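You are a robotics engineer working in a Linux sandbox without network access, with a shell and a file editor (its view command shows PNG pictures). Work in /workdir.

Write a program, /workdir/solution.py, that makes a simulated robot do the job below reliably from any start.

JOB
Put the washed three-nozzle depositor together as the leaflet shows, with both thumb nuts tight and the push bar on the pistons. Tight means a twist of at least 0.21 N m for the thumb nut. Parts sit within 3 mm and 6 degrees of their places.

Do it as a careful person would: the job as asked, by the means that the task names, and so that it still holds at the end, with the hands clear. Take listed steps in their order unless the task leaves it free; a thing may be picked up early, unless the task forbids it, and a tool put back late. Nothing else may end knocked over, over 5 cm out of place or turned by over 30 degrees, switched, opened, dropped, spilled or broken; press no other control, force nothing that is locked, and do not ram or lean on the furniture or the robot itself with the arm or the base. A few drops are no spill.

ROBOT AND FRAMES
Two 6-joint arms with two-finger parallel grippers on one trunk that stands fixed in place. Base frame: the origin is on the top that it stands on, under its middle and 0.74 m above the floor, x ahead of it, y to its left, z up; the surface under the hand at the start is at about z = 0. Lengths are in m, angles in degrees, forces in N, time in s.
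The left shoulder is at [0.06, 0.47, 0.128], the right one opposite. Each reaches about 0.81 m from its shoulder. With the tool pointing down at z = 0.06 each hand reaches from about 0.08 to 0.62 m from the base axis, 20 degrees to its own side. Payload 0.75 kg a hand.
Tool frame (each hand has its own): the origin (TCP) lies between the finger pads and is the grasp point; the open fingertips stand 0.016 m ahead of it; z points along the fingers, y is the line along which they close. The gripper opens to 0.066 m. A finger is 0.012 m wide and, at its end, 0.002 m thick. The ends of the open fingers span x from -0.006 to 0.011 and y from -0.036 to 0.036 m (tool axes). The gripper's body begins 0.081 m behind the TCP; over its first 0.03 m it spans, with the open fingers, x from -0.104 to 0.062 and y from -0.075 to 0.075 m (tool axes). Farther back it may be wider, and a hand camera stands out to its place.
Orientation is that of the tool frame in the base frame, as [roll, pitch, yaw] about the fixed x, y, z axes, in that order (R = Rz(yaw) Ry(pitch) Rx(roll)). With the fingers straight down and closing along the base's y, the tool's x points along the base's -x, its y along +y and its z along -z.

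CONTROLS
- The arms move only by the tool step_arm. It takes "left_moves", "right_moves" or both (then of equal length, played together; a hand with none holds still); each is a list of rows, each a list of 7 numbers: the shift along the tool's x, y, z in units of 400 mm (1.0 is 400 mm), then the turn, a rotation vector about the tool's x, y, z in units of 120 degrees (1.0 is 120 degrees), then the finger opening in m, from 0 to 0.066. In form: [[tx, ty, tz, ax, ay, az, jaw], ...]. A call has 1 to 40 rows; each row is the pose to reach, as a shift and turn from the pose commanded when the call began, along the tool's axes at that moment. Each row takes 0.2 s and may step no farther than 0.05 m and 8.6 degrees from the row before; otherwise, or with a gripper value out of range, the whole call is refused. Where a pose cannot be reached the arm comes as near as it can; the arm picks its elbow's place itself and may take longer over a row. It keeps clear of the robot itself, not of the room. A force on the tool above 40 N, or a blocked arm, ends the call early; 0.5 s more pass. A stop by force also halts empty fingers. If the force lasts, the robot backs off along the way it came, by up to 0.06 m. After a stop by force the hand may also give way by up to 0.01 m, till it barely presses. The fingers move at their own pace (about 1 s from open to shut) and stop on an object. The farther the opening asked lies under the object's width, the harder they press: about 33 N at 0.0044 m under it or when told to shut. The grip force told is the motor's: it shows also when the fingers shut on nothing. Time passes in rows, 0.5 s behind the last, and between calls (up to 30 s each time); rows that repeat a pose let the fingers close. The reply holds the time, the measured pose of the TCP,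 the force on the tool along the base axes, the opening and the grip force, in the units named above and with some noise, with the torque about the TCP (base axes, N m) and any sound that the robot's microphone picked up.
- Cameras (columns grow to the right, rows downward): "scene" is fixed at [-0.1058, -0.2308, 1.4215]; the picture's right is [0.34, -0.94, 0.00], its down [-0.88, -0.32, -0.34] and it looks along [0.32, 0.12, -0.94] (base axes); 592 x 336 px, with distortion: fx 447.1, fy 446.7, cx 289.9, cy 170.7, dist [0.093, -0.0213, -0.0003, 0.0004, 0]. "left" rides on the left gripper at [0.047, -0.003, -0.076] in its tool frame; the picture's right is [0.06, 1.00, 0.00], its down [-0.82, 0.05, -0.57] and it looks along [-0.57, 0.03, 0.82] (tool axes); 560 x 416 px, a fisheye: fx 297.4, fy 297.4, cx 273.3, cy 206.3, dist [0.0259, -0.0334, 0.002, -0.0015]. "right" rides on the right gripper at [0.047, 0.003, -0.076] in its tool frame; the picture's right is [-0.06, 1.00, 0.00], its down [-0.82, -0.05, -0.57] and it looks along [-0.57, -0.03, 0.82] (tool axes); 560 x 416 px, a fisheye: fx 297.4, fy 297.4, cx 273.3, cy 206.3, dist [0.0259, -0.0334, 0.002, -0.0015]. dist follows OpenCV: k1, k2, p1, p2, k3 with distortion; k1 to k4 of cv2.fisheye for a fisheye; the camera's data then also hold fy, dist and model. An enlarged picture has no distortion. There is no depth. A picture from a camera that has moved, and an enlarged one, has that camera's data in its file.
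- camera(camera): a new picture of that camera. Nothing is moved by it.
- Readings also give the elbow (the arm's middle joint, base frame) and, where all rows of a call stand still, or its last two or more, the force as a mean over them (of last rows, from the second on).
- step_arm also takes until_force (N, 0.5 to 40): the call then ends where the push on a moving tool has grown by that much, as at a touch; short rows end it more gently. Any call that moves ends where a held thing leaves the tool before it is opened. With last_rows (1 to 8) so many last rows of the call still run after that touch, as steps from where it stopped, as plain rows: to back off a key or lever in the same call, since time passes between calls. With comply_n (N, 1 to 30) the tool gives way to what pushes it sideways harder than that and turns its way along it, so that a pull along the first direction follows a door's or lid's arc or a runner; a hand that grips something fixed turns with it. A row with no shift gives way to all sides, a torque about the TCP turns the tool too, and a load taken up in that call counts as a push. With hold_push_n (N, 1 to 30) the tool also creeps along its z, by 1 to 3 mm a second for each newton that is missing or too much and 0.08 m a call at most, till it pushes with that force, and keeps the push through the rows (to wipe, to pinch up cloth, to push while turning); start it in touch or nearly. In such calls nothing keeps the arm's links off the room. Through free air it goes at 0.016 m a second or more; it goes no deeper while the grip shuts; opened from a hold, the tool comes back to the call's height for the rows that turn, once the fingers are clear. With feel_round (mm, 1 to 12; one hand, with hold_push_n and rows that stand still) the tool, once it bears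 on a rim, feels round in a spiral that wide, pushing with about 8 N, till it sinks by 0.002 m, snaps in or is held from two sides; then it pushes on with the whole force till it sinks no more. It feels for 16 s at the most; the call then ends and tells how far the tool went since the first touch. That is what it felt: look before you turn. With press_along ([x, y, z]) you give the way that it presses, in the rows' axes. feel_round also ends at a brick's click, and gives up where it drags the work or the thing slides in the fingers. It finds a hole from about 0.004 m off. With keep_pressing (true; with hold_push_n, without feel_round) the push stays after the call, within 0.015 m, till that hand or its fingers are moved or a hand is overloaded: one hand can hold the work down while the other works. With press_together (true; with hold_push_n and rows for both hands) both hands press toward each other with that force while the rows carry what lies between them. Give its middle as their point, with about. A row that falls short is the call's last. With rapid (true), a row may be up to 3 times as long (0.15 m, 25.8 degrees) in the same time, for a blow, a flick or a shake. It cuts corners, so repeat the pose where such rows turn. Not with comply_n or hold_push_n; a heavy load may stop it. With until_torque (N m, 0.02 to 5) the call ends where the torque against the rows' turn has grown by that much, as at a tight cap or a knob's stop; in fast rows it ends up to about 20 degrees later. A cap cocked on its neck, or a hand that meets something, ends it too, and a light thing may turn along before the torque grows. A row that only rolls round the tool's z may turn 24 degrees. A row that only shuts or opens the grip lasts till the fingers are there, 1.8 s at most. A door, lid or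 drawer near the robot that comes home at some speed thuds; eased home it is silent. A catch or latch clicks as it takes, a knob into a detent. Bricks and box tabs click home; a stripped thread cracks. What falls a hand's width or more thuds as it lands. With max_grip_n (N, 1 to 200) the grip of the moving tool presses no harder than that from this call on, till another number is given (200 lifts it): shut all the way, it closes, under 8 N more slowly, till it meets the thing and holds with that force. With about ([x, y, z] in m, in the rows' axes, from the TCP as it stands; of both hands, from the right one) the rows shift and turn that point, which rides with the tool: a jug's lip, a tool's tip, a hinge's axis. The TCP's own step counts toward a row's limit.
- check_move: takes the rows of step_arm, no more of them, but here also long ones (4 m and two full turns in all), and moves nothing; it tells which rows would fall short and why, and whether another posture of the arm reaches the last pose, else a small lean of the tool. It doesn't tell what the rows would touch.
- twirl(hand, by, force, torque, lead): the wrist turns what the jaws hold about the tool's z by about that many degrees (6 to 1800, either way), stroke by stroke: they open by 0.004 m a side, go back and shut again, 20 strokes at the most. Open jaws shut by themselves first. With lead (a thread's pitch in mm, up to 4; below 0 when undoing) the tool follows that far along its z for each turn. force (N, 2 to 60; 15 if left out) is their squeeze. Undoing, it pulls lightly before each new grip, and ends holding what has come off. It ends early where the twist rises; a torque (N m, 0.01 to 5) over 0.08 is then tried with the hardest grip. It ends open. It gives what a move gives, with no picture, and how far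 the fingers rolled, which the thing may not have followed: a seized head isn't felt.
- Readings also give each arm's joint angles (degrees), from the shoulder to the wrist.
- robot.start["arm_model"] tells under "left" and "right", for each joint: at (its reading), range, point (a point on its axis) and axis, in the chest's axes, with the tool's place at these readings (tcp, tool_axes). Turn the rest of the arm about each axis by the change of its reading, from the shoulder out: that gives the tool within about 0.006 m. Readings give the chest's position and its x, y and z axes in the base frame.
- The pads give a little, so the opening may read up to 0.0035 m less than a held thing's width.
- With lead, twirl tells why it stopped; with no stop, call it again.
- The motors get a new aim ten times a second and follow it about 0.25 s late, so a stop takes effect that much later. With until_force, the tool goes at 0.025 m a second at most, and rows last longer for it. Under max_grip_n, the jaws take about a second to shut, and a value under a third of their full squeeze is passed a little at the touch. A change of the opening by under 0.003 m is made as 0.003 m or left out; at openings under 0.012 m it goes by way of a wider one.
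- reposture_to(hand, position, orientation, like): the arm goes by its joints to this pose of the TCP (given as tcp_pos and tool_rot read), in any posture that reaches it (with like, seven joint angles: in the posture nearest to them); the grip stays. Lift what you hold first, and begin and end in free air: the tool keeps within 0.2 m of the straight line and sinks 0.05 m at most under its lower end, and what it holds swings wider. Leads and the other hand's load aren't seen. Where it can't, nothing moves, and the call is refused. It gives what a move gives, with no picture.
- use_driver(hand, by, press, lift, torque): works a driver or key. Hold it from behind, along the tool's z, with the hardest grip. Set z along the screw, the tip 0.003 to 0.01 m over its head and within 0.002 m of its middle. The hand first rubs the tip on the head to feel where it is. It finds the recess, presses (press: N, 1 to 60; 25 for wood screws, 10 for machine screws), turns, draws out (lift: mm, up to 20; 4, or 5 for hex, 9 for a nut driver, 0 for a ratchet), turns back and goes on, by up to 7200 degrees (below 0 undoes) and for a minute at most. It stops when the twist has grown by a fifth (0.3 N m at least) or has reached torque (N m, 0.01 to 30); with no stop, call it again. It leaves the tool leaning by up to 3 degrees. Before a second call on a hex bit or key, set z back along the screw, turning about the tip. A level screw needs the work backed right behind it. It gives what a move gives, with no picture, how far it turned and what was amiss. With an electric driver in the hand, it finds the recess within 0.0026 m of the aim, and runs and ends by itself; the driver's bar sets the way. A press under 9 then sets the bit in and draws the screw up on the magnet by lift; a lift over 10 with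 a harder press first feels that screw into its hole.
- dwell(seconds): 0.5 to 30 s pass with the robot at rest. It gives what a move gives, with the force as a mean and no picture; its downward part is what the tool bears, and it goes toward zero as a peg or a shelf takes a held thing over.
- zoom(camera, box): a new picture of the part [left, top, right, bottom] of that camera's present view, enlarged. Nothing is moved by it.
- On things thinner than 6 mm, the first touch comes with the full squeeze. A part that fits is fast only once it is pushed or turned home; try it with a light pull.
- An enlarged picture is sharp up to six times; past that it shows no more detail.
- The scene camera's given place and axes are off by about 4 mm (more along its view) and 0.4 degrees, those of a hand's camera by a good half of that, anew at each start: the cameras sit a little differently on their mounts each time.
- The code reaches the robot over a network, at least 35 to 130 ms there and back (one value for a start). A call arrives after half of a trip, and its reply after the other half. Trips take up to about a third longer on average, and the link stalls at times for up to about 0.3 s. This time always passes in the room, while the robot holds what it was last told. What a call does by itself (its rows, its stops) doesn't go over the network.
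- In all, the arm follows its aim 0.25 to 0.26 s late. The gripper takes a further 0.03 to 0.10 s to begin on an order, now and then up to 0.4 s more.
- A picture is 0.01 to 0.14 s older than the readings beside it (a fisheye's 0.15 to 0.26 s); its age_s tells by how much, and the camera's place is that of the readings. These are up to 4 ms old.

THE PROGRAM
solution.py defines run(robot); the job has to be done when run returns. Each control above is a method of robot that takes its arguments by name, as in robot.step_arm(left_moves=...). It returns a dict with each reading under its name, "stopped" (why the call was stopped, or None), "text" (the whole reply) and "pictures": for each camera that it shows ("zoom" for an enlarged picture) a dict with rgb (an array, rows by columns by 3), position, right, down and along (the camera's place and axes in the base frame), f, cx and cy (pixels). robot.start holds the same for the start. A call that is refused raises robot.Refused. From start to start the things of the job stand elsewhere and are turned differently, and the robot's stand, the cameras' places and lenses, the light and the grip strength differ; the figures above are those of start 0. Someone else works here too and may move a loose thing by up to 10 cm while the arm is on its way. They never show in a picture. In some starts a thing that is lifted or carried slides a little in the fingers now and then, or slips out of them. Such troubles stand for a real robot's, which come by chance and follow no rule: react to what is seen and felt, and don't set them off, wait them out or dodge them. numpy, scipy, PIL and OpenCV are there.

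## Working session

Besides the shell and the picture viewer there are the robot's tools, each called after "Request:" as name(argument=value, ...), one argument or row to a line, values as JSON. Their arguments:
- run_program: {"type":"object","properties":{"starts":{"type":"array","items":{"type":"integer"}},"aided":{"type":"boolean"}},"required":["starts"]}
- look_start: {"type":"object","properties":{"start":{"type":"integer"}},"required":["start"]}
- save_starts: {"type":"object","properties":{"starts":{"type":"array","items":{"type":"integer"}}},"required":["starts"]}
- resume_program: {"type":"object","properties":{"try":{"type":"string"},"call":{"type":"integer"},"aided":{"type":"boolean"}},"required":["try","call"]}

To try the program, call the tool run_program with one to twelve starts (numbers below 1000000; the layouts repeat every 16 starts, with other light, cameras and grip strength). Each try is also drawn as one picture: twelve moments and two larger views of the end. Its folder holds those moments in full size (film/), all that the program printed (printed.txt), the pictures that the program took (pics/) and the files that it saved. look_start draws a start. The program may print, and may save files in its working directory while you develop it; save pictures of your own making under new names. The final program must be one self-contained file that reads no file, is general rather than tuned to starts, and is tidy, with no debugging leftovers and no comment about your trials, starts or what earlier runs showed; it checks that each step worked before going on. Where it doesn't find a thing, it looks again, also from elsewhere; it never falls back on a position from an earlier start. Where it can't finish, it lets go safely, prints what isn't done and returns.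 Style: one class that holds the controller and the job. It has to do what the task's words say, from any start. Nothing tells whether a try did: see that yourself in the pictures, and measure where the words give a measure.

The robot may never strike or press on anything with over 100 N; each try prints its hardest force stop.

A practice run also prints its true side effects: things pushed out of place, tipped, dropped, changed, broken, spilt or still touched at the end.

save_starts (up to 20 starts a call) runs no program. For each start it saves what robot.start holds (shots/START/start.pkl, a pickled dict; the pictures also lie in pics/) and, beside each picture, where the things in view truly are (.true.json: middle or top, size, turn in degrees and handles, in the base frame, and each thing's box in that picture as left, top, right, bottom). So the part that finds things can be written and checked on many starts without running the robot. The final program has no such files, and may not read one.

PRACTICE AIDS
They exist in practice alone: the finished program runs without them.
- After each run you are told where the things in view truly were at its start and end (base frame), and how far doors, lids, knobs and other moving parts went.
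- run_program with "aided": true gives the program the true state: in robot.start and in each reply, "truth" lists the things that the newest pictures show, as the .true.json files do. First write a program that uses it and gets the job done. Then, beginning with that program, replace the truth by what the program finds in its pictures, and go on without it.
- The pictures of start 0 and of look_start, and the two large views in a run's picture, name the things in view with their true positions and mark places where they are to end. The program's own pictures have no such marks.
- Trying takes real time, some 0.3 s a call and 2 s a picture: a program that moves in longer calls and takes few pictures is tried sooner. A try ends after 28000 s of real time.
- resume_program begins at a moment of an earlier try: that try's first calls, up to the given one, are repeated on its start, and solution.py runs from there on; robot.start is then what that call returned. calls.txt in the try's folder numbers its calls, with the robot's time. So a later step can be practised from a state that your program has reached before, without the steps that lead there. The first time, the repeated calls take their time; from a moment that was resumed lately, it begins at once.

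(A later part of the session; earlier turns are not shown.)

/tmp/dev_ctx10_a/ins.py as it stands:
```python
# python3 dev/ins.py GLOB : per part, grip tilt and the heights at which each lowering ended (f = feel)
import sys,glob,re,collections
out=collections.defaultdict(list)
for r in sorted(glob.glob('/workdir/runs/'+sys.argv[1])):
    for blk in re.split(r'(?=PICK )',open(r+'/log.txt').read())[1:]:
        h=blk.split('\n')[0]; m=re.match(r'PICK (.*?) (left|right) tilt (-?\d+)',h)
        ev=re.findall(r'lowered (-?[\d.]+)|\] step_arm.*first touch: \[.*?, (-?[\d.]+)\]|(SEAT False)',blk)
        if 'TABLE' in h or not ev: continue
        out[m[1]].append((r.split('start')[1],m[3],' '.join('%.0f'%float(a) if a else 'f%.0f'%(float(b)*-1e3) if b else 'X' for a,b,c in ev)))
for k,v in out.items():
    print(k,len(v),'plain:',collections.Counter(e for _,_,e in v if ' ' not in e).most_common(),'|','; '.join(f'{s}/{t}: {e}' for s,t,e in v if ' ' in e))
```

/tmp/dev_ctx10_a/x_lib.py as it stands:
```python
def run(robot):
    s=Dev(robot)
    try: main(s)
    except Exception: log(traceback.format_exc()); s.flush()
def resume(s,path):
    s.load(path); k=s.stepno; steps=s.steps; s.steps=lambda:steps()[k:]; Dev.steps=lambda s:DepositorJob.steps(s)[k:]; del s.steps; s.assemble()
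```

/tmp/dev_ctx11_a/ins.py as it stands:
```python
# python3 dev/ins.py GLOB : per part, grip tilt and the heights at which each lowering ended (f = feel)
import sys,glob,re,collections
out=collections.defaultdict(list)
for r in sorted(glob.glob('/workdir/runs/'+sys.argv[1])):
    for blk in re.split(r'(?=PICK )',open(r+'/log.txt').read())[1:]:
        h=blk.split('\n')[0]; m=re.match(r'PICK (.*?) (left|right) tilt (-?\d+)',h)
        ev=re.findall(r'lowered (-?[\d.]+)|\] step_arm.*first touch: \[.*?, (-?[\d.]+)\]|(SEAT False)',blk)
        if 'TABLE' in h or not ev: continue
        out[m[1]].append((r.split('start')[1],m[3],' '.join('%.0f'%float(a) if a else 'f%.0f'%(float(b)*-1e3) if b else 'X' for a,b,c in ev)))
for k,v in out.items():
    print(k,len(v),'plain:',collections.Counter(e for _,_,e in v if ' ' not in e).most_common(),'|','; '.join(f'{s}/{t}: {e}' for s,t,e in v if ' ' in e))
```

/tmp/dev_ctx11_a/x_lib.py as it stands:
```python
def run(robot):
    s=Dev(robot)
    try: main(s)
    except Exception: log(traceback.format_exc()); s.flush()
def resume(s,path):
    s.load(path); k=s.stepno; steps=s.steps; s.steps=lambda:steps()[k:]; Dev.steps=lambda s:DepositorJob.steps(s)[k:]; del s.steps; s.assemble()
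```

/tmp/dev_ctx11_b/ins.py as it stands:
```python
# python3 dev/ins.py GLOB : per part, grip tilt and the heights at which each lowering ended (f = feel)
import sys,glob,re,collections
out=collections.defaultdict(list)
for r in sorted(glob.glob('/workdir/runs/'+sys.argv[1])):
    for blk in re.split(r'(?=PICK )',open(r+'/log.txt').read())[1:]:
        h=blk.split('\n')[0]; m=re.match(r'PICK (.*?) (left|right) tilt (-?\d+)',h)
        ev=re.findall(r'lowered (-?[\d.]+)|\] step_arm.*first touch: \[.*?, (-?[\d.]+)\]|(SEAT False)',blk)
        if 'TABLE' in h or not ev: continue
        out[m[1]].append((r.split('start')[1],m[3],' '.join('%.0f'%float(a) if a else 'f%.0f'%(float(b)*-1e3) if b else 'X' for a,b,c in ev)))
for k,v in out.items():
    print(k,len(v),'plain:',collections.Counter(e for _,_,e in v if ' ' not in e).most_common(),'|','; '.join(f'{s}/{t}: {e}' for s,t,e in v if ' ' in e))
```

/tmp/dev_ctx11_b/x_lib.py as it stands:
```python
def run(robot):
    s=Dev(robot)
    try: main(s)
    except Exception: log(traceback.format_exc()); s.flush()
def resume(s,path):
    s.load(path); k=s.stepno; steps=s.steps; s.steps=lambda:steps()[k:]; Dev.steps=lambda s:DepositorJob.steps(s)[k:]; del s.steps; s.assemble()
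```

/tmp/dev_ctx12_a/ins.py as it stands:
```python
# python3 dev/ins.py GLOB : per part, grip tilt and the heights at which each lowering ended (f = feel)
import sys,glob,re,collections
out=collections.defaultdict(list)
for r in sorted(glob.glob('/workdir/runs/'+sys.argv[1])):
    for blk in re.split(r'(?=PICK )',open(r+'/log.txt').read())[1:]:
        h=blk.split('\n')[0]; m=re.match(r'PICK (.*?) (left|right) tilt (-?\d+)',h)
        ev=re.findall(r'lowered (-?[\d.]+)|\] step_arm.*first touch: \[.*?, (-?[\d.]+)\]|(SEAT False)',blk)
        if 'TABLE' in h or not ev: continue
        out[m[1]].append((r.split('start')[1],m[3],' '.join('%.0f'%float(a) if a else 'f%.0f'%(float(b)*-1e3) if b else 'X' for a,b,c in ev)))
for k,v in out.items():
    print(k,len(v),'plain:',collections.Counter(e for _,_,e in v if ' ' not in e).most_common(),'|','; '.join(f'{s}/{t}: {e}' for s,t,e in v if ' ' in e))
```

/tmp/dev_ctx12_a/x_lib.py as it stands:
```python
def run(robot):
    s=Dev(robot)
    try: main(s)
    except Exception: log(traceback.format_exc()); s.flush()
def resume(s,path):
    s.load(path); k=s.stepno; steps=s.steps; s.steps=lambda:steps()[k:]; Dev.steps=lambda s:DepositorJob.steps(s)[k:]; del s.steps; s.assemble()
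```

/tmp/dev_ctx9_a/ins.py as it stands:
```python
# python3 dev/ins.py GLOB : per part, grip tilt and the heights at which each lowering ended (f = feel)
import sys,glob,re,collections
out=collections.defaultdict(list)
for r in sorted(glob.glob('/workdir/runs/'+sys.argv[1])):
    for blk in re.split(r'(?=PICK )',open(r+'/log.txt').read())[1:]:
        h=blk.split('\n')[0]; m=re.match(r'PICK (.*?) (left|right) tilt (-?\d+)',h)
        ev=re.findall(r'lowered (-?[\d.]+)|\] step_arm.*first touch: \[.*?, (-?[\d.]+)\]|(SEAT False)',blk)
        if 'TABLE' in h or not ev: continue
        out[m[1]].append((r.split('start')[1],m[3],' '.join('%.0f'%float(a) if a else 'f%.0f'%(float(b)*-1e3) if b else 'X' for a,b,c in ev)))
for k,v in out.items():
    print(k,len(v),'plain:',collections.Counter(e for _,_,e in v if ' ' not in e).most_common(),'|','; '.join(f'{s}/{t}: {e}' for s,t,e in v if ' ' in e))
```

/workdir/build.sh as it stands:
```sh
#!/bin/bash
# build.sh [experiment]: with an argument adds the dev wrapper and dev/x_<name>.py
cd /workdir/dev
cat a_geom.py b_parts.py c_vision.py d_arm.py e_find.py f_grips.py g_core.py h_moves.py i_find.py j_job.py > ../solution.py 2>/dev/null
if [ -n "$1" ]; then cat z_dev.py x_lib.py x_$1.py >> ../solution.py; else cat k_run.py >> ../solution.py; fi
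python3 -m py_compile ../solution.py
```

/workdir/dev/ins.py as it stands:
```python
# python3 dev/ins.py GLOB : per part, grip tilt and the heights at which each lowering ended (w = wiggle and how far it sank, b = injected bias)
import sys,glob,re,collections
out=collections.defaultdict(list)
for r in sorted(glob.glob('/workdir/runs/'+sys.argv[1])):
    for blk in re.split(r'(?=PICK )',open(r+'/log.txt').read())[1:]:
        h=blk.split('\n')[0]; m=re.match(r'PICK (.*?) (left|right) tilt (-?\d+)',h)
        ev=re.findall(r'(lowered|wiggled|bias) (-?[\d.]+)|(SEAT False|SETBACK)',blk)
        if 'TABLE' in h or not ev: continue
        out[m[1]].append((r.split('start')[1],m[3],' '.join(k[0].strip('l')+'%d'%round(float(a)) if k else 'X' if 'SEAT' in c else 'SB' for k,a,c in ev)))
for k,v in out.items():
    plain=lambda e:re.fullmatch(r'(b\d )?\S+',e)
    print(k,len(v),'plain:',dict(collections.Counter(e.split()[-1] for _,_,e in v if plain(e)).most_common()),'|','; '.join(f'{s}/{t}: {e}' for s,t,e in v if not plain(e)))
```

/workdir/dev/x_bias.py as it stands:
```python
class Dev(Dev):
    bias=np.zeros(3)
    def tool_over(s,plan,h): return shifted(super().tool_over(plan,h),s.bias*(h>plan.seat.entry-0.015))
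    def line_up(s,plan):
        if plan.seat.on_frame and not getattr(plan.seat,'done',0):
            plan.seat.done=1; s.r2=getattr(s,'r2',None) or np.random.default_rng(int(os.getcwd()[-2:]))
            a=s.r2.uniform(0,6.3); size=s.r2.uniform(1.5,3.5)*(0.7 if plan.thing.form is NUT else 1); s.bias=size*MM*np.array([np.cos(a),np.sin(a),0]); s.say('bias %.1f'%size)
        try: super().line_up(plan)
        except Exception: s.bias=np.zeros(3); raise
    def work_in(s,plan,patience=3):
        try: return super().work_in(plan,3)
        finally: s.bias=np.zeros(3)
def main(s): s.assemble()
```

Request:
run_program(
  starts=[72,73,76,65,66,77,74,75],
  aided=true,
)

```text
start 72: the program ran to its end; ended at 82 s after 50 calls; force stops 0; side effects: dep frame is still touched; picture: runs/050_start72/film.png
truly, at the start (base frame, m): depositor frame middle [0.339, 0.053, 0.086], turned -158.0 degrees; depositor nozzle middle [0.327, 0.347, 0.04], turned -89.0 degrees; depositor barrel middle [0.478, 0.451, 0.02], turned -173.0 degrees; depositor piston middle [0.34, -0.13, 0.074], turned -131.0 degrees; depositor nozzle middle [0.328, 0.285, 0.04], turned -89.0 degrees; depositor barrel middle [0.408, 0.287, 0.048], turned -89.0 degrees; depositor piston middle [0.412, -0.25, 0.074], turned -90.0 degrees; depositor nozzle middle [0.33, 0.224, 0.04], turned -89.0 degrees; depositor barrel middle [0.482, 0.234, 0.043], turned -96.0 degrees; depositor piston middle [0.446, -0.371, 0.074], turned -72.0 degrees; clamp plate middle [0.268, -0.25, 0.024], turned -90.0 degrees; push bar middle [0.344, -0.25, 0.027], turned -90.0 degrees; thumb nut middle [0.255, 0.393, 0.012], turned -161.0 degrees; thumb nut middle [0.272, 0.307, 0.017],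 turned -175.0 degrees; piston drainer middle [0.34, -0.25, 0.01], turned -90.0 degrees; depositor leaflet middle [0.587, 0.095, 0.133], turned -91.0 degrees
truly, at the end (base frame, m): depositor frame middle [0.338, 0.054, 0.086], turned -158.0 degrees; depositor nozzle middle [0.327, 0.347, 0.04], turned -89.0 degrees; depositor barrel middle [0.478, 0.451, 0.02], turned -173.0 degrees; depositor piston middle [0.34, -0.13, 0.074], turned -131.0 degrees; depositor nozzle middle [0.328, 0.285, 0.04], turned -89.0 degrees; depositor barrel middle [0.408, 0.287, 0.048], turned -89.0 degrees; depositor piston middle [0.412, -0.25, 0.074], turned -90.0 degrees; depositor nozzle middle [0.33, 0.224, 0.04], turned -89.0 degrees; depositor barrel middle [0.482, 0.234, 0.043], turned -96.0 degrees; depositor piston middle [0.446, -0.371, 0.074], turned -72.0 degrees; clamp plate middle [0.268, -0.25, 0.024], turned -90.0 degrees; push bar middle [0.344, -0.25, 0.027], turned -90.0 degrees; thumb nut middle [0.255, 0.393, 0.012], turned -161.0 degrees; thumb nut middle [0.272, 0.307, 0.017], turned -175.0 degrees; barrel drainer middle [0.34, 0.286, 0.024], turned -89.0 degrees; depositor leaflet middle [0.587, 0.095, 0.133], turned -91.0 degrees

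start 73: the program ran to its end; ended at 82 s after 50 calls; force stops 0; side effects: dep frame is still touched; picture: runs/050_start73/film.png
truly, at the start (base frame, m): depositor frame middle [0.235, 0.048, 0.086], turned 164.0 degrees; depositor nozzle middle [0.319, 0.373, 0.04], turned -92.0 degrees; depositor barrel middle [0.168, 0.346, 0.02], turned -95.0 degrees; depositor piston middle [0.536, -0.326, 0.011], turned 92.0 degrees; depositor nozzle middle [0.317, 0.311, 0.04], turned -92.0 degrees; depositor barrel middle [0.249, 0.41, 0.048], turned 100.0 degrees; depositor piston middle [0.408, -0.452, 0.011], turned -16.0 degrees; depositor nozzle middle [0.315, 0.25, 0.04], turned -92.0 degrees; depositor barrel middle [0.489, 0.223, 0.037], turned -153.0 degrees; depositor piston middle [0.411, -0.312, 0.074], turned -87.0 degrees; clamp plate middle [0.263, -0.248, 0.024], turned -87.0 degrees; push bar middle [0.339, -0.243, 0.027], turned -87.0 degrees; thumb nut middle [0.447, 0.29, 0.012], turned 105.0 degrees; thumb nut middle [0.227, 0.19, 0.009], turned 24.0 degrees; piston drainer middle [0.335, -0.243, 0.01], turned -87.0 degrees; depositor leaflet middle [0.604, 0.036, 0.133], turned -92.0 degrees
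truly, at the end (base frame, m): depositor frame middle [0.235, 0.049, 0.086], turned 164.0 degrees; depositor nozzle middle [0.319, 0.373, 0.04], turned -92.0 degrees; depositor barrel middle [0.168, 0.346, 0.02], turned -95.0 degrees; depositor piston middle [0.536, -0.326, 0.011], turned 92.0 degrees; depositor nozzle middle [0.317, 0.311, 0.04], turned -92.0 degrees; depositor barrel middle [0.249, 0.41, 0.048], turned 100.0 degrees; depositor piston middle [0.408, -0.452, 0.011], turned -16.0 degrees; depositor nozzle middle [0.315, 0.25, 0.04], turned -92.0 degrees; depositor barrel middle [0.489, 0.223, 0.037], turned -153.0 degrees; depositor piston middle [0.411, -0.312, 0.074], turned -87.0 degrees; clamp plate middle [0.263, -0.248, 0.024], turned -87.0 degrees; push bar middle [0.339, -0.243, 0.027], turned -87.0 degrees; thumb nut middle [0.447, 0.29, 0.012], turned 105.0 degrees; thumb nut middle [0.227, 0.19, 0.009], turned 24.0 degrees; barrel drainer middle [0.329, 0.311, 0.024], turned -92.0 degrees; piston drainer middle [0.335, -0.243, 0.01], turned -87.0 degrees

start 76: the program ran to its end; ended at 80 s after 47 calls; force stops 0; side effects: dep frame is still touched; picture: runs/050_start76/film.png
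truly, at the start (base frame, m): depositor frame middle [0.226, 0.046, 0.086], turned 173.0 degrees; depositor nozzle middle [0.33, 0.376, 0.04], turned -91.0 degrees; depositor barrel middle [0.41, 0.38, 0.048], turned -91.0 degrees; depositor piston middle [0.432, -0.038, 0.011], turned -176.0 degrees; depositor nozzle middle [0.328, 0.315, 0.04], turned -91.0 degrees; depositor barrel middle [0.435, 0.277, 0.048], turned 74.0 degrees; depositor piston middle [0.395, -0.455, 0.011], turned -9.0 degrees; depositor nozzle middle [0.327, 0.253, 0.04], turned -91.0 degrees; depositor barrel middle [0.454, 0.107, 0.04], turned 154.0 degrees; depositor piston middle [0.527, -0.317, 0.011], turned -100.0 degrees; clamp plate middle [0.274, -0.231, 0.024], turned -95.0 degrees; push bar middle [0.35, -0.237, 0.027], turned -95.0 degrees; thumb nut middle [0.219, 0.329, 0.011], turned 161.0 degrees; thumb nut middle [0.243, 0.242, 0.017], turned -3.0 degrees; barrel drainer middle [0.34, 0.314, 0.024], turned -91.0 degrees; depositor leaflet middle [0.609, -0.017, 0.133], turned -94.0 degrees
truly, at the end (base frame, m): depositor frame middle [0.225, 0.044, 0.086], turned 173.0 degrees; depositor nozzle middle [0.33, 0.376, 0.04], turned -91.0 degrees; depositor barrel middle [0.41, 0.38, 0.048], turned -91.0 degrees; depositor piston middle [0.432, -0.038, 0.011], turned -176.0 degrees; depositor nozzle middle [0.328, 0.315, 0.04], turned -91.0 degrees; depositor barrel middle [0.435, 0.277, 0.048], turned 74.0 degrees; depositor piston middle [0.395, -0.455, 0.011], turned -9.0 degrees; depositor nozzle middle [0.327, 0.253, 0.04], turned -91.0 degrees; depositor barrel middle [0.454, 0.107, 0.04], turned 154.0 degrees; depositor piston middle [0.527, -0.317, 0.011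], turned -100.0 degrees; clamp plate middle [0.274, -0.231, 0.024], turned -95.0 degrees; push bar middle [0.35, -0.237, 0.027], turned -95.0 degrees; thumb nut middle [0.219, 0.329, 0.011], turned 161.0 degrees; thumb nut middle [0.243, 0.242, 0.017], turned -3.0 degrees; barrel drainer middle [0.34, 0.314, 0.024], turned -91.0 degrees; piston drainer middle [0.346, -0.237, 0.01], turned -95.0 degrees

start 65: the program ran to its end; ended at 1227 s after 899 calls; force stops 0; side effects: none; picture: runs/050_start65/film.png
truly, at the start (base frame, m): depositor frame middle [0.242, 0.025, 0.086], turned -92.0 degrees; depositor nozzle middle [0.322, 0.354, 0.04], turned -87.0 degrees; depositor barrel middle [0.409, 0.463, 0.019], turned 1.0 degrees; depositor piston middle [0.375, -0.05, 0.011], turned 179.0 degrees; depositor nozzle middle [0.325, 0.292, 0.04], turned -87.0 degrees; depositor barrel middle [0.502, 0.258, 0.019], turned -89.0 degrees; depositor piston middle [0.423, -0.216, 0.074], turned 93.0 degrees; depositor nozzle middle [0.329, 0.231, 0.04], turned -87.0 degrees; depositor barrel middle [0.245, 0.212, 0.048], turned 126.0 degrees; depositor piston middle [0.451, -0.375, 0.074], turned 35.0 degrees; clamp plate middle [0.264, -0.276, 0.024], turned -84.0 degrees; push bar middle [0.34, -0.268, 0.027], turned -84.0 degrees; thumb nut middle [0.302, 0.413, 0.009], turned -69.0 degrees; thumb nut middle [0.385, 0.34, 0.017], turned 89.0 degrees; piston drainer middle [0.336, -0.268, 0.01], turned -84.0 degrees; barrel drainer middle [0.337, 0.293, 0.024], turned -87.0 degrees
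truly, at the end (base frame, m): depositor frame middle [0.242, 0.029, 0.086], turned -90.0 degrees; depositor nozzle middle [0.243, -0.027, 0.054], turned -42.0 degrees; depositor barrel middle [0.242, 0.03, 0.102], turned -15.0 degrees; depositor piston middle [0.243, -0.027, 0.142], turned -4.0 degrees; depositor nozzle middle [0.242, 0.03, 0.054], turned -121.0 degrees; depositor barrel middle [0.241, 0.084, 0.102], turned 61.0 degrees; depositor piston middle [0.241, 0.03, 0.142], turned 129.0 degrees; depositor nozzle middle [0.241, 0.085, 0.054], turned -117.0 degrees; depositor barrel middle [0.243, -0.026, 0.102], turned 84.0 degrees; depositor piston middle [0.241, 0.084, 0.142], turned -52.0 degrees; clamp plate middle [0.243, 0.03, 0.146], turned 90.0 degrees; push bar middle [0.241, 0.028, 0.197], turned -89.0 degrees; thumb nut middle [0.242, 0.131, 0.158], turned -83.0 degrees; thumb nut middle [0.242, -0.073, 0.158], turned -86.0 degrees; barrel drainer middle [0.336, 0.294, 0.024], turned -87.0 degrees; piston drainer middle [0.336, -0.268, 0.01], turned -84.0 degrees
The depositor is put together.

start 66: the program ran to its end; ended at 1092 s after 827 calls; force stops 0; side effects: none; picture: runs/050_start66/film.png
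truly, at the start (base frame, m): depositor frame middle [0.253, 0.025, 0.086], turned -76.0 degrees; depositor nozzle middle [0.328, 0.362, 0.04], turned -90.0 degrees; depositor barrel middle [0.501, 0.367, 0.019], turned -91.0 degrees; depositor piston middle [0.439, -0.135, 0.074], turned -77.0 degrees; depositor nozzle middle [0.328, 0.3, 0.04], turned -90.0 degrees; depositor barrel middle [0.442, 0.292, 0.048], turned 24.0 degrees; depositor piston middle [0.383, -0.465, 0.011], turned -8.0 degrees; depositor nozzle middle [0.328, 0.239, 0.04], turned -90.0 degrees; depositor barrel middle [0.268, 0.202, 0.048], turned 59.0 degrees; depositor piston middle [0.439, -0.363, 0.074], turned -164.0 degrees; clamp plate middle [0.268, -0.25, 0.024], turned -90.0 degrees; push bar middle [0.344, -0.25, 0.027], turned -90.0 degrees; thumb nut middle [0.219, 0.334, 0.01], turned 109.0 degrees; thumb nut middle [0.449, 0.217, 0.017], turned -92.0 degrees; piston drainer middle [0.34, -0.25, 0.01], turned -90.0 degrees; depositor leaflet middle [0.611, 0.051, 0.133], turned -89.0 degrees
truly, at the end (base frame, m): depositor frame middle [0.248, 0.021, 0.086], turned -79.0 degrees; depositor nozzle middle [0.237, 0.075, 0.054], turned -169.0 degrees; depositor barrel middle [0.237, 0.076, 0.102], turned 87.0 degrees; depositor piston middle [0.237, 0.076, 0.142], turned -51.0 degrees; depositor nozzle middle [0.248, 0.021, 0.054], turned -93.0 degrees; depositor barrel middle [0.26, -0.035, 0.102], turned -16.0 degrees; depositor piston middle [0.26, -0.034, 0.142], turned -113.0 degrees; depositor nozzle middle [0.26, -0.034, 0.054], turned 6.0 degrees; depositor barrel middle [0.247, 0.021, 0.102], turned 60.0 degrees; depositor piston middle [0.248, 0.021, 0.142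], turned -113.0 degrees; clamp plate middle [0.248, 0.021, 0.146], turned 101.0 degrees; push bar middle [0.248, 0.022, 0.197], turned 101.0 degrees; thumb nut middle [0.228, 0.121, 0.158], turned -128.0 degrees; thumb nut middle [0.268, -0.079, 0.158], turned 172.0 degrees; barrel drainer middle [0.34, 0.298, 0.024], turned -89.0 degrees; piston drainer middle [0.34, -0.25, 0.01], turned -90.0 degrees
The depositor is put together.

start 77: the program ran to its end; ended at 84 s after 48 calls; force stops 0; side effects: dep frame is still touched; picture: runs/050_start77/film.png
truly, at the start (base frame, m): depositor frame middle [0.339, 0.049, 0.086], turned -172.0 degrees; depositor nozzle middle [0.328, 0.362, 0.04], turned -90.0 degrees; depositor barrel middle [0.445, 0.369, 0.048], turned -143.0 degrees; depositor piston middle [0.51, -0.181, 0.055], turned 164.0 degrees; depositor nozzle middle [0.328, 0.3, 0.04], turned -90.0 degrees; depositor barrel middle [0.235, 0.318, 0.048], turned 138.0 degrees; depositor piston middle [0.505, -0.128, 0.052], turned 83.0 degrees; depositor nozzle middle [0.328, 0.238, 0.04], turned -90.0 degrees; depositor barrel middle [0.325, 0.156, 0.02], turned -5.0 degrees; depositor piston middle [0.444, -0.294, 0.074], turned -172.0 degrees; clamp plate middle [0.268, -0.25, 0.024], turned -90.0 degrees; push bar middle [0.344, -0.25, 0.027], turned -90.0 degrees; thumb nut middle [0.256, 0.408, 0.012], turned 58.0 degrees; thumb nut middle [0.461, 0.263, 0.011], turned 169.0 degrees; piston drainer middle [0.34, -0.25, 0.01], turned -90.0 degrees; barrel drainer middle [0.34, 0.3, 0.024], turned -90.0 degrees
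truly, at the end (base frame, m): depositor frame middle [0.338, 0.05, 0.086], turned -171.0 degrees; depositor nozzle middle [0.328, 0.362, 0.04], turned -90.0 degrees; depositor barrel middle [0.445, 0.369, 0.048], turned -143.0 degrees; depositor piston middle [0.51, -0.181, 0.055], turned 164.0 degrees; depositor nozzle middle [0.328, 0.3, 0.04], turned -90.0 degrees; depositor barrel middle [0.235, 0.318, 0.048], turned 138.0 degrees; depositor piston middle [0.505, -0.128, 0.052], turned 83.0 degrees; depositor nozzle middle [0.328, 0.238, 0.04], turned -90.0 degrees; depositor barrel middle [0.325, 0.156, 0.02], turned -5.0 degrees; depositor piston middle [0.444, -0.294, 0.074], turned -172.0 degrees; clamp plate middle [0.268, -0.25, 0.024], turned -90.0 degrees; push bar middle [0.344, -0.25, 0.027], turned -90.0 degrees; thumb nut middle [0.256, 0.408, 0.012], turned 58.0 degrees; thumb nut middle [0.461, 0.263, 0.011], turned 169.0 degrees; barrel drainer middle [0.34, 0.3, 0.024], turned -90.0 degrees; depositor leaflet middle [0.616, 0.025, 0.133], turned -94.0 degrees

start 74: the program ran to its end; ended at 1149 s after 856 calls; force stops 0; side effects: none; picture: runs/050_start74/film.png
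truly, at the start (base frame, m): depositor frame middle [0.242, 0.029, 0.086], turned 34.0 degrees; depositor nozzle middle [0.328, 0.362, 0.04], turned -90.0 degrees; depositor barrel middle [0.513, 0.376, 0.019], turned -93.0 degrees; depositor piston middle [0.414, -0.13, 0.074], turned 93.0 degrees; depositor nozzle middle [0.328, 0.3, 0.04], turned -90.0 degrees; depositor barrel middle [0.408, 0.3, 0.048], turned -90.0 degrees; depositor piston middle [0.54, -0.342, 0.011], turned 90.0 degrees; depositor nozzle middle [0.328, 0.239, 0.04], turned -90.0 degrees; depositor barrel middle [0.408, 0.233, 0.048], turned -90.0 degrees; depositor piston middle [0.4, -0.353, 0.074], turned 84.0 degrees; clamp plate middle [0.265, -0.25, 0.024], turned -89.0 degrees; push bar middle [0.341, -0.249, 0.027], turned -89.0 degrees; thumb nut middle [0.22, 0.378, 0.01], turned -128.0 degrees; thumb nut middle [0.249, 0.287, 0.017], turned -156.0 degrees; piston drainer middle [0.337, -0.249, 0.01], turned -89.0 degrees; barrel drainer middle [0.34, 0.3, 0.024], turned -90.0 degrees
truly, at the end (base frame, m): depositor frame middle [0.241, 0.036, 0.086], turned 39.0 degrees; depositor nozzle middle [0.199, 0.0, 0.054], turned -62.0 degrees; depositor barrel middle [0.284, 0.071, 0.102], turned -112.0 degrees; depositor piston middle [0.242, 0.035, 0.142], turned 125.0 degrees; depositor nozzle middle [0.284, 0.071, 0.054], turned -108.0 degrees; depositor barrel middle [0.242, 0.035, 0.102], turned -173.0 degrees; depositor piston middle [0.199, 0.0, 0.142], turned -152.0 degrees; depositor nozzle middle [0.242, 0.035, 0.054], turned -153.0 degrees; depositor barrel middle [0.199, 0.0, 0.102], turned -179.0 degrees; depositor piston middle [0.284, 0.071, 0.142], turned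 46.0 degrees; clamp plate middle [0.241, 0.035, 0.146], turned 39.0 degrees; push bar middle [0.242, 0.037, 0.197], turned 40.0 degrees; thumb nut middle [0.32, 0.1, 0.158], turned 153.0 degrees; thumb nut middle [0.162, -0.029, 0.158], turned 168.0 degrees; barrel drainer middle [0.338, 0.301, 0.024], turned -90.0 degrees; piston drainer middle [0.337, -0.249, 0.01], turned -89.0 degrees
The depositor is put together.

start 75: the program ran to its end; ended at 81 s after 48 calls; force stops 0; side effects: dep frame is still touched; picture: runs/050_start75/film.png
truly, at the start (base frame, m): depositor frame middle [0.227, 0.029, 0.086], turned -27.0 degrees; depositor nozzle middle [0.322, 0.37, 0.04], turned -86.0 degrees; depositor barrel middle [0.375, 0.461, 0.019], turned -177.0 degrees; depositor piston middle [0.324, -0.136, 0.074], turned -98.0 degrees; depositor nozzle middle [0.326, 0.308, 0.04], turned -86.0 degrees; depositor barrel middle [0.438, 0.377, 0.048], turned 30.0 degrees; depositor piston middle [0.434, -0.049, 0.011], turned -6.0 degrees; depositor nozzle middle [0.331, 0.247, 0.04], turned -86.0 degrees; depositor barrel middle [0.492, 0.301, 0.019], turned 94.0 degrees; depositor piston middle [0.517, -0.432, 0.011], turned -124.0 degrees; clamp plate middle [0.268, -0.25, 0.024], turned -90.0 degrees; push bar middle [0.344, -0.25, 0.027], turned -90.0 degrees; thumb nut middle [0.259, 0.218, 0.017], turned 7.0 degrees; thumb nut middle [0.26, 0.398, 0.017], turned 140.0 degrees; depositor leaflet middle [0.577, -0.018, 0.133], turned -91.0 degrees; piston drainer middle [0.34, -0.25, 0.01], turned -90.0 degrees
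truly, at the end (base frame, m): depositor frame middle [0.226, 0.03, 0.086], turned -27.0 degrees; depositor nozzle middle [0.322, 0.37, 0.04], turned -86.0 degrees; depositor barrel middle [0.375, 0.461, 0.019], turned -177.0 degrees; depositor piston middle [0.324, -0.136, 0.074], turned -98.0 degrees; depositor nozzle middle [0.326, 0.308, 0.04], turned -86.0 degrees; depositor barrel middle [0.438, 0.377, 0.048], turned 30.0 degrees; depositor piston middle [0.434, -0.049, 0.011], turned -6.0 degrees; depositor nozzle middle [0.331, 0.247, 0.04], turned -86.0 degrees; depositor barrel middle [0.492, 0.301, 0.019], turned 94.0 degrees; depositor piston middle [0.517, -0.432, 0.011], turned -124.0 degrees; clamp plate middle [0.268, -0.25, 0.024], turned -90.0 degrees; push bar middle [0.344, -0.25, 0.027], turned -90.0 degrees; thumb nut middle [0.259, 0.218, 0.017], turned 7.0 degrees; thumb nut middle [0.26, 0.398, 0.017], turned 140.0 degrees; piston drainer middle [0.34, -0.25, 0.01], turned -90.0 degrees; barrel drainer middle [0.338, 0.309, 0.024], turned -86.0 degrees
```

```bash
cd /workdir; for s in 72 73 75 76 77; do tail -n 2 runs/050_start$s/log.txt | head -1; done; tail -n 9 runs/050_start72/log.txt | cut -c1-170; python3 dev/ins.py '050_*'; grep -h SETBACK runs/050_start{65,66,74}/log.txt
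```

```text
AttributeError: 'Record' object has no attribute 'entry'
AttributeError: 'Record' object has no attribute 'entry'
AttributeError: 'Record' object has no attribute 'entry'
AttributeError: 'Record' object has no attribute 'entry'
AttributeError: 'Record' object has no attribute 'entry'
                          ~~~~~~~~~~~~~~~~~~~^^^
  File "solution.py", line 1965, in slide_frame
    if self.line(arm, self.tool_over(plan, 0.008), step=0.004):
                      ~~~~~~~~~~~~~~^^^^^^^^^^^^^
  File "solution.py", line 2341, in tool_over
    def tool_over(s,plan,h): return shifted(super().tool_over(plan,h),s.bias*(h>plan.seat.entry-0.015))
                                                                                ^^^^^^^^^^^^^^^
AttributeError: 'Record' object has no attribute 'entry'

nozzle 9 plain: {'0': 3, '3': 2, '5': 1, '2': 1} | 65/15: b3 6 X; 74/15: b2 1 X
barrel 9 plain: {'0': 4, '1': 1, '-1': 1} | 65/45: b2 15 w0 w8 1; 66/0: b3 14 w6 0; 66/60: b3 13 w11 0
clamp plate 3 plain: {'0': 1} | 66/10: b3 29 w11 4; 74/10: b4 27 w9 0
thumb nut 6 plain: {'6': 1, '7': 1} | 65/0: b2 21 w0 w0 w0 7; 66/0: b2 22 w3 w-1 w2 9; 74/0: b1 21 w0 w0 w0 7; 74/0: b2 21 w0 w0 w0 7
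piston 9 plain: {'0': 3, '1': 3, '-1': 2} | 65/45: b2 61 w1 -3
push bar 4 plain: {'0': 3} | 65/-20: b2 1 X X
```

```bash
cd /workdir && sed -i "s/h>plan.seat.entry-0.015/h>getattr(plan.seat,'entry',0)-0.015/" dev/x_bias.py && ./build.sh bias
```

```text
(no output)
```

Request:
run_program(
  starts=[72,73,76,77,75,63],
  aided=true,
)

```text
start 72: the program ran to its end; ended at 1201 s after 938 calls; force stops 0; side effects: none; picture: runs/051_start72/film.png
truly, at the start (base frame, m): depositor frame middle [0.339, 0.053, 0.086], turned -158.0 degrees; depositor nozzle middle [0.327, 0.347, 0.04], turned -89.0 degrees; depositor barrel middle [0.478, 0.451, 0.02], turned -173.0 degrees; depositor piston middle [0.34, -0.13, 0.074], turned -131.0 degrees; depositor nozzle middle [0.328, 0.285, 0.04], turned -89.0 degrees; depositor barrel middle [0.408, 0.287, 0.048], turned -89.0 degrees; depositor piston middle [0.412, -0.25, 0.074], turned -90.0 degrees; depositor nozzle middle [0.33, 0.224, 0.04], turned -89.0 degrees; depositor barrel middle [0.482, 0.234, 0.043], turned -96.0 degrees; depositor piston middle [0.446, -0.371, 0.074], turned -72.0 degrees; clamp plate middle [0.268, -0.25, 0.024], turned -90.0 degrees; push bar middle [0.344, -0.25, 0.027], turned -90.0 degrees; thumb nut middle [0.255, 0.393, 0.012], turned -161.0 degrees; thumb nut middle [0.272, 0.307, 0.017], turned -175.0 degrees; piston drainer middle [0.34, -0.25, 0.01], turned -90.0 degrees; depositor leaflet middle [0.587, 0.095, 0.133], turned -91.0 degrees
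truly, at the end (base frame, m): depositor frame middle [0.282, 0.055, 0.086], turned -152.0 degrees; depositor nozzle middle [0.283, 0.056, 0.054], turned -162.0 degrees; depositor barrel middle [0.333, 0.081, 0.102], turned 116.0 degrees; depositor piston middle [0.333, 0.081, 0.142], turned -111.0 degrees; depositor nozzle middle [0.332, 0.081, 0.054], turned -9.0 degrees; depositor barrel middle [0.232, 0.029, 0.102], turned 179.0 degrees; depositor piston middle [0.233, 0.029, 0.142], turned -48.0 degrees; depositor nozzle middle [0.233, 0.028, 0.054], turned -60.0 degrees; depositor barrel middle [0.283, 0.056, 0.102], turned 161.0 degrees; depositor piston middle [0.283, 0.056, 0.142], turned -11.0 degrees; clamp plate middle [0.283, 0.055, 0.146], turned 28.0 degrees; push bar middle [0.283, 0.055, 0.197], turned 28.0 degrees; thumb nut middle [0.372, 0.103, 0.158], turned 10.0 degrees; thumb nut middle [0.192, 0.007, 0.158], turned -122.0 degrees; barrel drainer middle [0.337, 0.287, 0.024], turned -88.0 degrees; piston drainer middle [0.34, -0.25, 0.01], turned -90.0 degrees
Setback: the thumb nut is no longer where it was.
The depositor is put together.

start 73: the program ran to its end; ended at 1340 s after 999 calls; force stops 0; side effects: none; picture: runs/051_start73/film.png
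truly, at the start (base frame, m): depositor frame middle [0.235, 0.048, 0.086], turned 164.0 degrees; depositor nozzle middle [0.319, 0.373, 0.04], turned -92.0 degrees; depositor barrel middle [0.168, 0.346, 0.02], turned -95.0 degrees; depositor piston middle [0.536, -0.326, 0.011], turned 92.0 degrees; depositor nozzle middle [0.317, 0.311, 0.04], turned -92.0 degrees; depositor barrel middle [0.249, 0.41, 0.048], turned 100.0 degrees; depositor piston middle [0.408, -0.452, 0.011], turned -16.0 degrees; depositor nozzle middle [0.315, 0.25, 0.04], turned -92.0 degrees; depositor barrel middle [0.489, 0.223, 0.037], turned -153.0 degrees; depositor piston middle [0.411, -0.312, 0.074], turned -87.0 degrees; clamp plate middle [0.263, -0.248, 0.024], turned -87.0 degrees; push bar middle [0.339, -0.243, 0.027], turned -87.0 degrees; thumb nut middle [0.447, 0.29, 0.012], turned 105.0 degrees; thumb nut middle [0.227, 0.19, 0.009], turned 24.0 degrees; piston drainer middle [0.335, -0.243, 0.01], turned -87.0 degrees; depositor leaflet middle [0.604, 0.036, 0.133], turned -92.0 degrees
truly, at the end (base frame, m): depositor frame middle [0.239, 0.042, 0.086], turned -173.0 degrees; depositor nozzle middle [0.295, 0.049, 0.054], turned 141.0 degrees; depositor barrel middle [0.295, 0.048, 0.102], turned -178.0 degrees; depositor piston middle [0.184, 0.035, 0.142], turned -89.0 degrees; depositor nozzle middle [0.239, 0.042, 0.054], turned -114.0 degrees; depositor barrel middle [0.184, 0.035, 0.102], turned 116.0 degrees; depositor piston middle [0.24, 0.042, 0.142], turned -80.0 degrees; depositor nozzle middle [0.183, 0.035, 0.054], turned -104.0 degrees; depositor barrel middle [0.239, 0.042, 0.102], turned 82.0 degrees; depositor piston middle [0.295, 0.048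, 0.142], turned -6.0 degrees; clamp plate middle [0.238, 0.042, 0.146], turned 7.0 degrees; push bar middle [0.24, 0.041, 0.197], turned -173.0 degrees; thumb nut middle [0.34, 0.054, 0.158], turned 50.0 degrees; thumb nut middle [0.137, 0.03, 0.158], turned 41.0 degrees; barrel drainer middle [0.329, 0.311, 0.024], turned -92.0 degrees; piston drainer middle [0.335, -0.244, 0.01], turned -87.0 degrees
Setback: the frame doesn't show where it was.
Setback: the frame doesn't show where it was.
The depositor is put together.

start 76: the program ran to its end; ended at 1297 s after 922 calls; force stops 0; side effects: none; picture: runs/051_start76/film.png
truly, at the start (base frame, m): depositor frame middle [0.226, 0.046, 0.086], turned 173.0 degrees; depositor nozzle middle [0.33, 0.376, 0.04], turned -91.0 degrees; depositor barrel middle [0.41, 0.38, 0.048], turned -91.0 degrees; depositor piston middle [0.432, -0.038, 0.011], turned -176.0 degrees; depositor nozzle middle [0.328, 0.315, 0.04], turned -91.0 degrees; depositor barrel middle [0.435, 0.277, 0.048], turned 74.0 degrees; depositor piston middle [0.395, -0.455, 0.011], turned -9.0 degrees; depositor nozzle middle [0.327, 0.253, 0.04], turned -91.0 degrees; depositor barrel middle [0.454, 0.107, 0.04], turned 154.0 degrees; depositor piston middle [0.527, -0.317, 0.011], turned -100.0 degrees; clamp plate middle [0.274, -0.231, 0.024], turned -95.0 degrees; push bar middle [0.35, -0.237, 0.027], turned -95.0 degrees; thumb nut middle [0.219, 0.329, 0.011], turned 161.0 degrees; thumb nut middle [0.243, 0.242, 0.017], turned -3.0 degrees; barrel drainer middle [0.34, 0.314, 0.024], turned -91.0 degrees; depositor leaflet middle [0.609, -0.017, 0.133], turned -94.0 degrees
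truly, at the end (base frame, m): depositor frame middle [0.242, 0.063, 0.086], turned -165.0 degrees; depositor nozzle middle [0.297, 0.078, 0.054], turned 116.0 degrees; depositor barrel middle [0.241, 0.064, 0.102], turned -98.0 degrees; depositor piston middle [0.242, 0.063, 0.142], turned -89.0 degrees; depositor nozzle middle [0.242, 0.063, 0.054], turned -109.0 degrees; depositor barrel middle [0.188, 0.048, 0.102], turned 90.0 degrees; depositor piston middle [0.297, 0.078, 0.142], turned -124.0 degrees; depositor nozzle middle [0.188, 0.048, 0.054], turned -102.0 degrees; depositor barrel middle [0.297, 0.078, 0.102], turned 92.0 degrees; depositor piston middle [0.188, 0.048, 0.142], turned 167.0 degrees; clamp plate middle [0.242, 0.063, 0.146], turned 14.0 degrees; push bar middle [0.243, 0.063, 0.197], turned 15.0 degrees; thumb nut middle [0.341, 0.089, 0.158], turned -149.0 degrees; thumb nut middle [0.144, 0.037, 0.158], turned -45.0 degrees; barrel drainer middle [0.337, 0.316, 0.024], turned -91.0 degrees; piston drainer middle [0.346, -0.237, 0.01], turned -95.0 degrees
The depositor is put together.

start 77: the program ran to its end; ended at 2715 s after 1685 calls; force stops 5, the hardest at 40 N; side effects: none; picture: runs/051_start77/film.png
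truly, at the start (base frame, m): depositor frame middle [0.339, 0.049, 0.086], turned -172.0 degrees; depositor nozzle middle [0.328, 0.362, 0.04], turned -90.0 degrees; depositor barrel middle [0.445, 0.369, 0.048], turned -143.0 degrees; depositor piston middle [0.51, -0.181, 0.055], turned 164.0 degrees; depositor nozzle middle [0.328, 0.3, 0.04], turned -90.0 degrees; depositor barrel middle [0.235, 0.318, 0.048], turned 138.0 degrees; depositor piston middle [0.505, -0.128, 0.052], turned 83.0 degrees; depositor nozzle middle [0.328, 0.238, 0.04], turned -90.0 degrees; depositor barrel middle [0.325, 0.156, 0.02], turned -5.0 degrees; depositor piston middle [0.444, -0.294, 0.074], turned -172.0 degrees; clamp plate middle [0.268, -0.25, 0.024], turned -90.0 degrees; push bar middle [0.344, -0.25, 0.027], turned -90.0 degrees; thumb nut middle [0.256, 0.408, 0.012], turned 58.0 degrees; thumb nut middle [0.461, 0.263, 0.011], turned 169.0 degrees; piston drainer middle [0.34, -0.25, 0.01], turned -90.0 degrees; barrel drainer middle [0.34, 0.3, 0.024], turned -90.0 degrees
truly, at the end (base frame, m): depositor frame middle [0.337, 0.078, 0.086], turned -161.0 degrees; depositor nozzle middle [0.389, 0.096, 0.054], turned -28.0 degrees; depositor barrel middle [0.283, 0.061, 0.102], turned -136.0 degrees; depositor piston middle [0.473, 0.034, 0.011], turned 125.0 degrees; depositor nozzle middle [0.336, 0.079, 0.054], turned -172.0 degrees; depositor barrel middle [0.335, 0.079, 0.102], turned -174.0 degrees; depositor piston middle [0.389, 0.097, 0.142], turned 175.0 degrees; depositor nozzle middle [0.283, 0.06, 0.054], turned -68.0 degrees; depositor barrel middle [0.389, 0.095, 0.102], turned 78.0 degrees; depositor piston middle [0.151, -0.12, 0.011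], turned -54.0 degrees; clamp plate middle [0.337, 0.078, 0.146], turned 19.0 degrees; push bar middle [0.344, -0.25, 0.027], turned -90.0 degrees; thumb nut middle [0.433, 0.111, 0.158], turned -119.0 degrees; thumb nut middle [0.24, 0.045, 0.158], turned 65.0 degrees; barrel drainer middle [0.339, 0.299, 0.024], turned -89.0 degrees; piston drainer middle [0.34, -0.25, 0.01], turned -90.0 degrees
Setback: the frame doesn't show where it was.
Setback: the piston doesn't show in its place.
Setback: the piston won't go into its place.
Setback: the piston doesn't show in its place.
Setback: the piston is no longer where it was.
Setback: the piston won't go into its place.
Setback: the piston slipped in the hand.
Setback: the left arm was stopped on its way: stopped in row 4 (left hand): the force on the tool passed its limit at 40 N (the readings are from after the stop); the commanded pose is now the measured one.
Setback: the left arm was stopped on its way: stopped in row 4 (left hand): the force on the tool passed its limit at 40 N (the readings are from after the stop); the commanded pose is now the measured one.
Setback: the left arm was stopped on its way: stopped in row 4 (left hand): the force on the tool passed its limit at 40 N (the readings are from after the stop); the commanded pose is now the measured one.
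Setback: the piston doesn't show in its place.
Setback: the piston isn't held as it was taken.
Setback: the left arm was stopped on its way: there is no room.
Setback: a hand is still shut.
Not done: the pistons, the push bar.

start 75: the program ran to its end; ended at 1140 s after 837 calls; force stops 0; side effects: none; picture: runs/051_start75/film.png
truly, at the start (base frame, m): depositor frame middle [0.227, 0.029, 0.086], turned -27.0 degrees; depositor nozzle middle [0.322, 0.37, 0.04], turned -86.0 degrees; depositor barrel middle [0.375, 0.461, 0.019], turned -177.0 degrees; depositor piston middle [0.324, -0.136, 0.074], turned -98.0 degrees; depositor nozzle middle [0.326, 0.308, 0.04], turned -86.0 degrees; depositor barrel middle [0.438, 0.377, 0.048], turned 30.0 degrees; depositor piston middle [0.434, -0.049, 0.011], turned -6.0 degrees; depositor nozzle middle [0.331, 0.247, 0.04], turned -86.0 degrees; depositor barrel middle [0.492, 0.301, 0.019], turned 94.0 degrees; depositor piston middle [0.517, -0.432, 0.011], turned -124.0 degrees; clamp plate middle [0.268, -0.25, 0.024], turned -90.0 degrees; push bar middle [0.344, -0.25, 0.027], turned -90.0 degrees; thumb nut middle [0.259, 0.218, 0.017], turned 7.0 degrees; thumb nut middle [0.26, 0.398, 0.017], turned 140.0 degrees; depositor leaflet middle [0.577, -0.018, 0.133], turned -91.0 degrees; piston drainer middle [0.34, -0.25, 0.01], turned -90.0 degrees
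truly, at the end (base frame, m): depositor frame middle [0.204, 0.04, 0.086], turned -65.0 degrees; depositor nozzle middle [0.228, -0.011, 0.054], turned 43.0 degrees; depositor barrel middle [0.18, 0.09, 0.102], turned -140.0 degrees; depositor piston middle [0.18, 0.09, 0.142], turned -80.0 degrees; depositor nozzle middle [0.203, 0.039, 0.054], turned -32.0 degrees; depositor barrel middle [0.228, -0.011, 0.102], turned -35.0 degrees; depositor piston middle [0.227, -0.011, 0.142], turned -145.0 degrees; depositor nozzle middle [0.18, 0.09, 0.054], turned -91.0 degrees; depositor barrel middle [0.203, 0.038, 0.102], turned 160.0 degrees; depositor piston middle [0.203, 0.039, 0.142], turned -92.0 degrees; clamp plate middle [0.204, 0.039, 0.146], turned 115.0 degrees; push bar middle [0.204, 0.04, 0.197], turned 115.0 degrees; thumb nut middle [0.246, -0.053, 0.158], turned -88.0 degrees; thumb nut middle [0.161, 0.132, 0.158], turned 57.0 degrees; barrel drainer middle [0.336, 0.311, 0.024], turned -86.0 degrees; piston drainer middle [0.34, -0.25, 0.01], turned -90.0 degrees
The depositor is put together.

start 63: the program ran to its end; ended at 1245 s after 911 calls; force stops 0; side effects: none; picture: runs/051_start63/film.png
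truly, at the start (base frame, m): depositor frame middle [0.325, 0.023, 0.086], turned -18.0 degrees; depositor nozzle middle [0.328, 0.362, 0.04], turned -90.0 degrees; depositor barrel middle [0.502, 0.369, 0.019], turned 88.0 degrees; depositor piston middle [0.421, -0.463, 0.011], turned -2.0 degrees; depositor nozzle middle [0.328, 0.3, 0.04], turned -90.0 degrees; depositor barrel middle [0.504, 0.295, 0.019], turned -88.0 degrees; depositor piston middle [0.445, -0.23, 0.074], turned -55.0 degrees; depositor nozzle middle [0.328, 0.238, 0.04], turned -90.0 degrees; depositor barrel middle [0.437, 0.139, 0.019], turned 10.0 degrees; depositor piston middle [0.364, -0.459, 0.011], turned 23.0 degrees; clamp plate middle [0.268, -0.25, 0.024], turned -90.0 degrees; push bar middle [0.344, -0.25, 0.027], turned -90.0 degrees; thumb nut middle [0.246, 0.409, 0.01], turned 80.0 degrees; thumb nut middle [0.253, 0.216, 0.017], turned -37.0 degrees; piston drainer middle [0.34, -0.25, 0.01], turned -90.0 degrees; depositor leaflet middle [0.605, 0.049, 0.133], turned -91.0 degrees
truly, at the end (base frame, m): depositor frame middle [0.205, 0.024, 0.086], turned -66.0 degrees; depositor nozzle middle [0.228, -0.027, 0.054], turned 114.0 degrees; depositor barrel middle [0.182, 0.074, 0.102], turned -111.0 degrees; depositor piston middle [0.205, 0.024, 0.142], turned -145.0 degrees; depositor nozzle middle [0.204, 0.024, 0.054], turned -145.0 degrees; depositor barrel middle [0.204, 0.024, 0.102], turned -20.0 degrees; depositor piston middle [0.182, 0.074, 0.142], turned -2.0 degrees; depositor nozzle middle [0.182, 0.074, 0.054], turned -128.0 degrees; depositor barrel middle [0.228, -0.027, 0.102], turned -9.0 degrees; depositor piston middle [0.228, -0.027, 0.142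], turned 125.0 degrees; clamp plate middle [0.205, 0.024, 0.146], turned 114.0 degrees; push bar middle [0.205, 0.023, 0.197], turned 114.0 degrees; thumb nut middle [0.163, 0.117, 0.158], turned 57.0 degrees; thumb nut middle [0.247, -0.069, 0.158], turned 61.0 degrees; barrel drainer middle [0.34, 0.3, 0.024], turned -90.0 degrees; piston drainer middle [0.34, -0.25, 0.01], turned -90.0 degrees
The depositor is put together.
```

```bash
cd /workdir; cp -r dev /tmp/dev_ctx12_b; python3 dev/ins.py '051_*' | cut -c1-900; grep -n "frame est\|PICK frame\|SETBACK\|saved step" runs/051_start77/log.txt | sed 's/tw [^[]*//; s/ r[0-9]* c[0-9]*\]/]/; s/  */ /g' | cut -c1-190
```

```text
nozzle 18 plain: {'1': 6, '0': 4, '6': 2, '2': 2, '4': 2, '5': 2} | 
barrel 18 plain: {'0': 4, '1': 4, '-1': 2, '2': 1} | 63/30: b2 14 w5 0; 63/60: b4 16 w0 w9 2; 72/45: b2 16 w0 w11 2; 73/60: b3 15 w0 w0 w9 1; 76/0: b2 14 w4 0; 77/0: b2 14 w0 w0 w0 -1; 77/15: b3 14 w0 w4 0
clamp plate 6 plain: {'0': 3, '3': 1, '1': 1} | 63/10: b2 28 w11 7
thumb nut 13 plain: {'7': 1, 'SB': 1, '9': 1, '8': 1, '6': 1} | 63/0: b1 21 w5 7; 72/0: b2 21 w0 w0 w0 8; 72/-15: b2 20 w7 7; 73/-15: b2 21 w12 7; 75/0: b2 22 w0 w0 w5 8; 75/0: b2 21 w3 w0 w0 7; 77/0: b2 21 w0 w8 8; 77/-15: b1 6 SB
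piston 23 plain: {'0': 9, '1': 2, 'SB': 1} | 63/-15: b3 72 w1 w0 w0 0; 72/-30: b3 0 X X; 73/45: b2 2 X X SB; 73/-15: b2 72 w0 w1 w0 0 X X; 76/15: b3 75 w1 w1 w10 -1; 76/-15: b3 0 X X; 76/-15: 1 X; 77/60: b2 73 w0 w0 w0 72 w0 w0 w0 59 w0 59 w1 58 w2 53 w2 -5 X SB; 77/-60: 85 w1 w1 w1 83 w0 w1 w0 83 w0 w0 w0 83 w0 w0 w0 82 w1 w0 w0 SB -2 X SB; 77/-15: 82 w2 w1 w1 80 w0 w0 w0 80 w1 w0 w0 80 w0 w0 w0 82 w1 w1 w0 SB -3; 77/-30: 74 w3 w2 w4 SB SB SB SB X SB
push bar 7 plain: {'0': 3, '1': 2} | 63/20: b2 0 X X; 73/-30: b3 SB 2
32:[39 t73] saved step1.pkl
33:[39 t73] PICK frame left tilt -15 z 56 cost 0.00 from [338.63 48.19 -0.04] 0 to [315. 55. 0.] TABLE 28
39:[64 t105] frame est [318.13 58.54 85.52] tilt 0.0 yaw 24.8 true [0.319, 0.059, 0.086] tilt 0 yaw -155.0 awk [1.]
41:[64 t105] saved step2.pkl
79:[177 t228] saved step3.pkl
125:[297 t378] saved step4.pkl
137:[337 t425] saved step5.pkl
168:[412 t528] saved step6.pkl
182:[493 t640] SETBACK Setback("the frame doesn't show where it was")
193:[522 t682] saved step7.pkl
209:[609 t800] saved step8.pkl
214:[631 t832] saved step9.pkl
222:[673 t883] saved step10.pkl
227:[697 t907] saved step11.pkl
260:[810 t1065] SETBACK Setback("the piston doesn't show in its place")
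344:[1022 t1461] SETBACK Setback("the piston won't go into its place")
387:[1131 t1671] SETBACK Setback("the piston doesn't show in its place")
397:[1147 t1710] SETBACK Setback('the piston is no longer where it was')
464:[1309 t1992] SETBACK Setback("the piston won't go into its place")
543:[1525 t2396] SETBACK Setback('the piston slipped in the hand')
549:[1531 t2406] SETBACK in recover Setback('the left arm was stopped on its way: stopped in row 4 (left hand): the force on the tool passed its limit at 40 N (the readings are from after th
553:[1534 t2411] SETBACK in recover Setback('the left arm was stopped on its way: stopped in row 4 (left hand): the force on the tool passed its limit at 40 N (the readings are from after th
556:[1537 t2417] SETBACK in recover Setback('the left arm was stopped on its way: stopped in row 4 (left hand): the force on the tool passed its limit at 40 N (the readings are from after th
568:[1563 t2479] SETBACK Setback("the piston doesn't show in its place")
591:[1637 t2615] SETBACK Setback("the piston isn't held as it was taken")
598:[1647 t2634] SETBACK in recover Setback('the left arm was stopped on its way: there is no room')
599:[1647 t2634] saved step12.pkl
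600:[1647 t2634] SETBACK Setback('a hand is still shut')
616:[1685 t2715] saved step13.pkl
```

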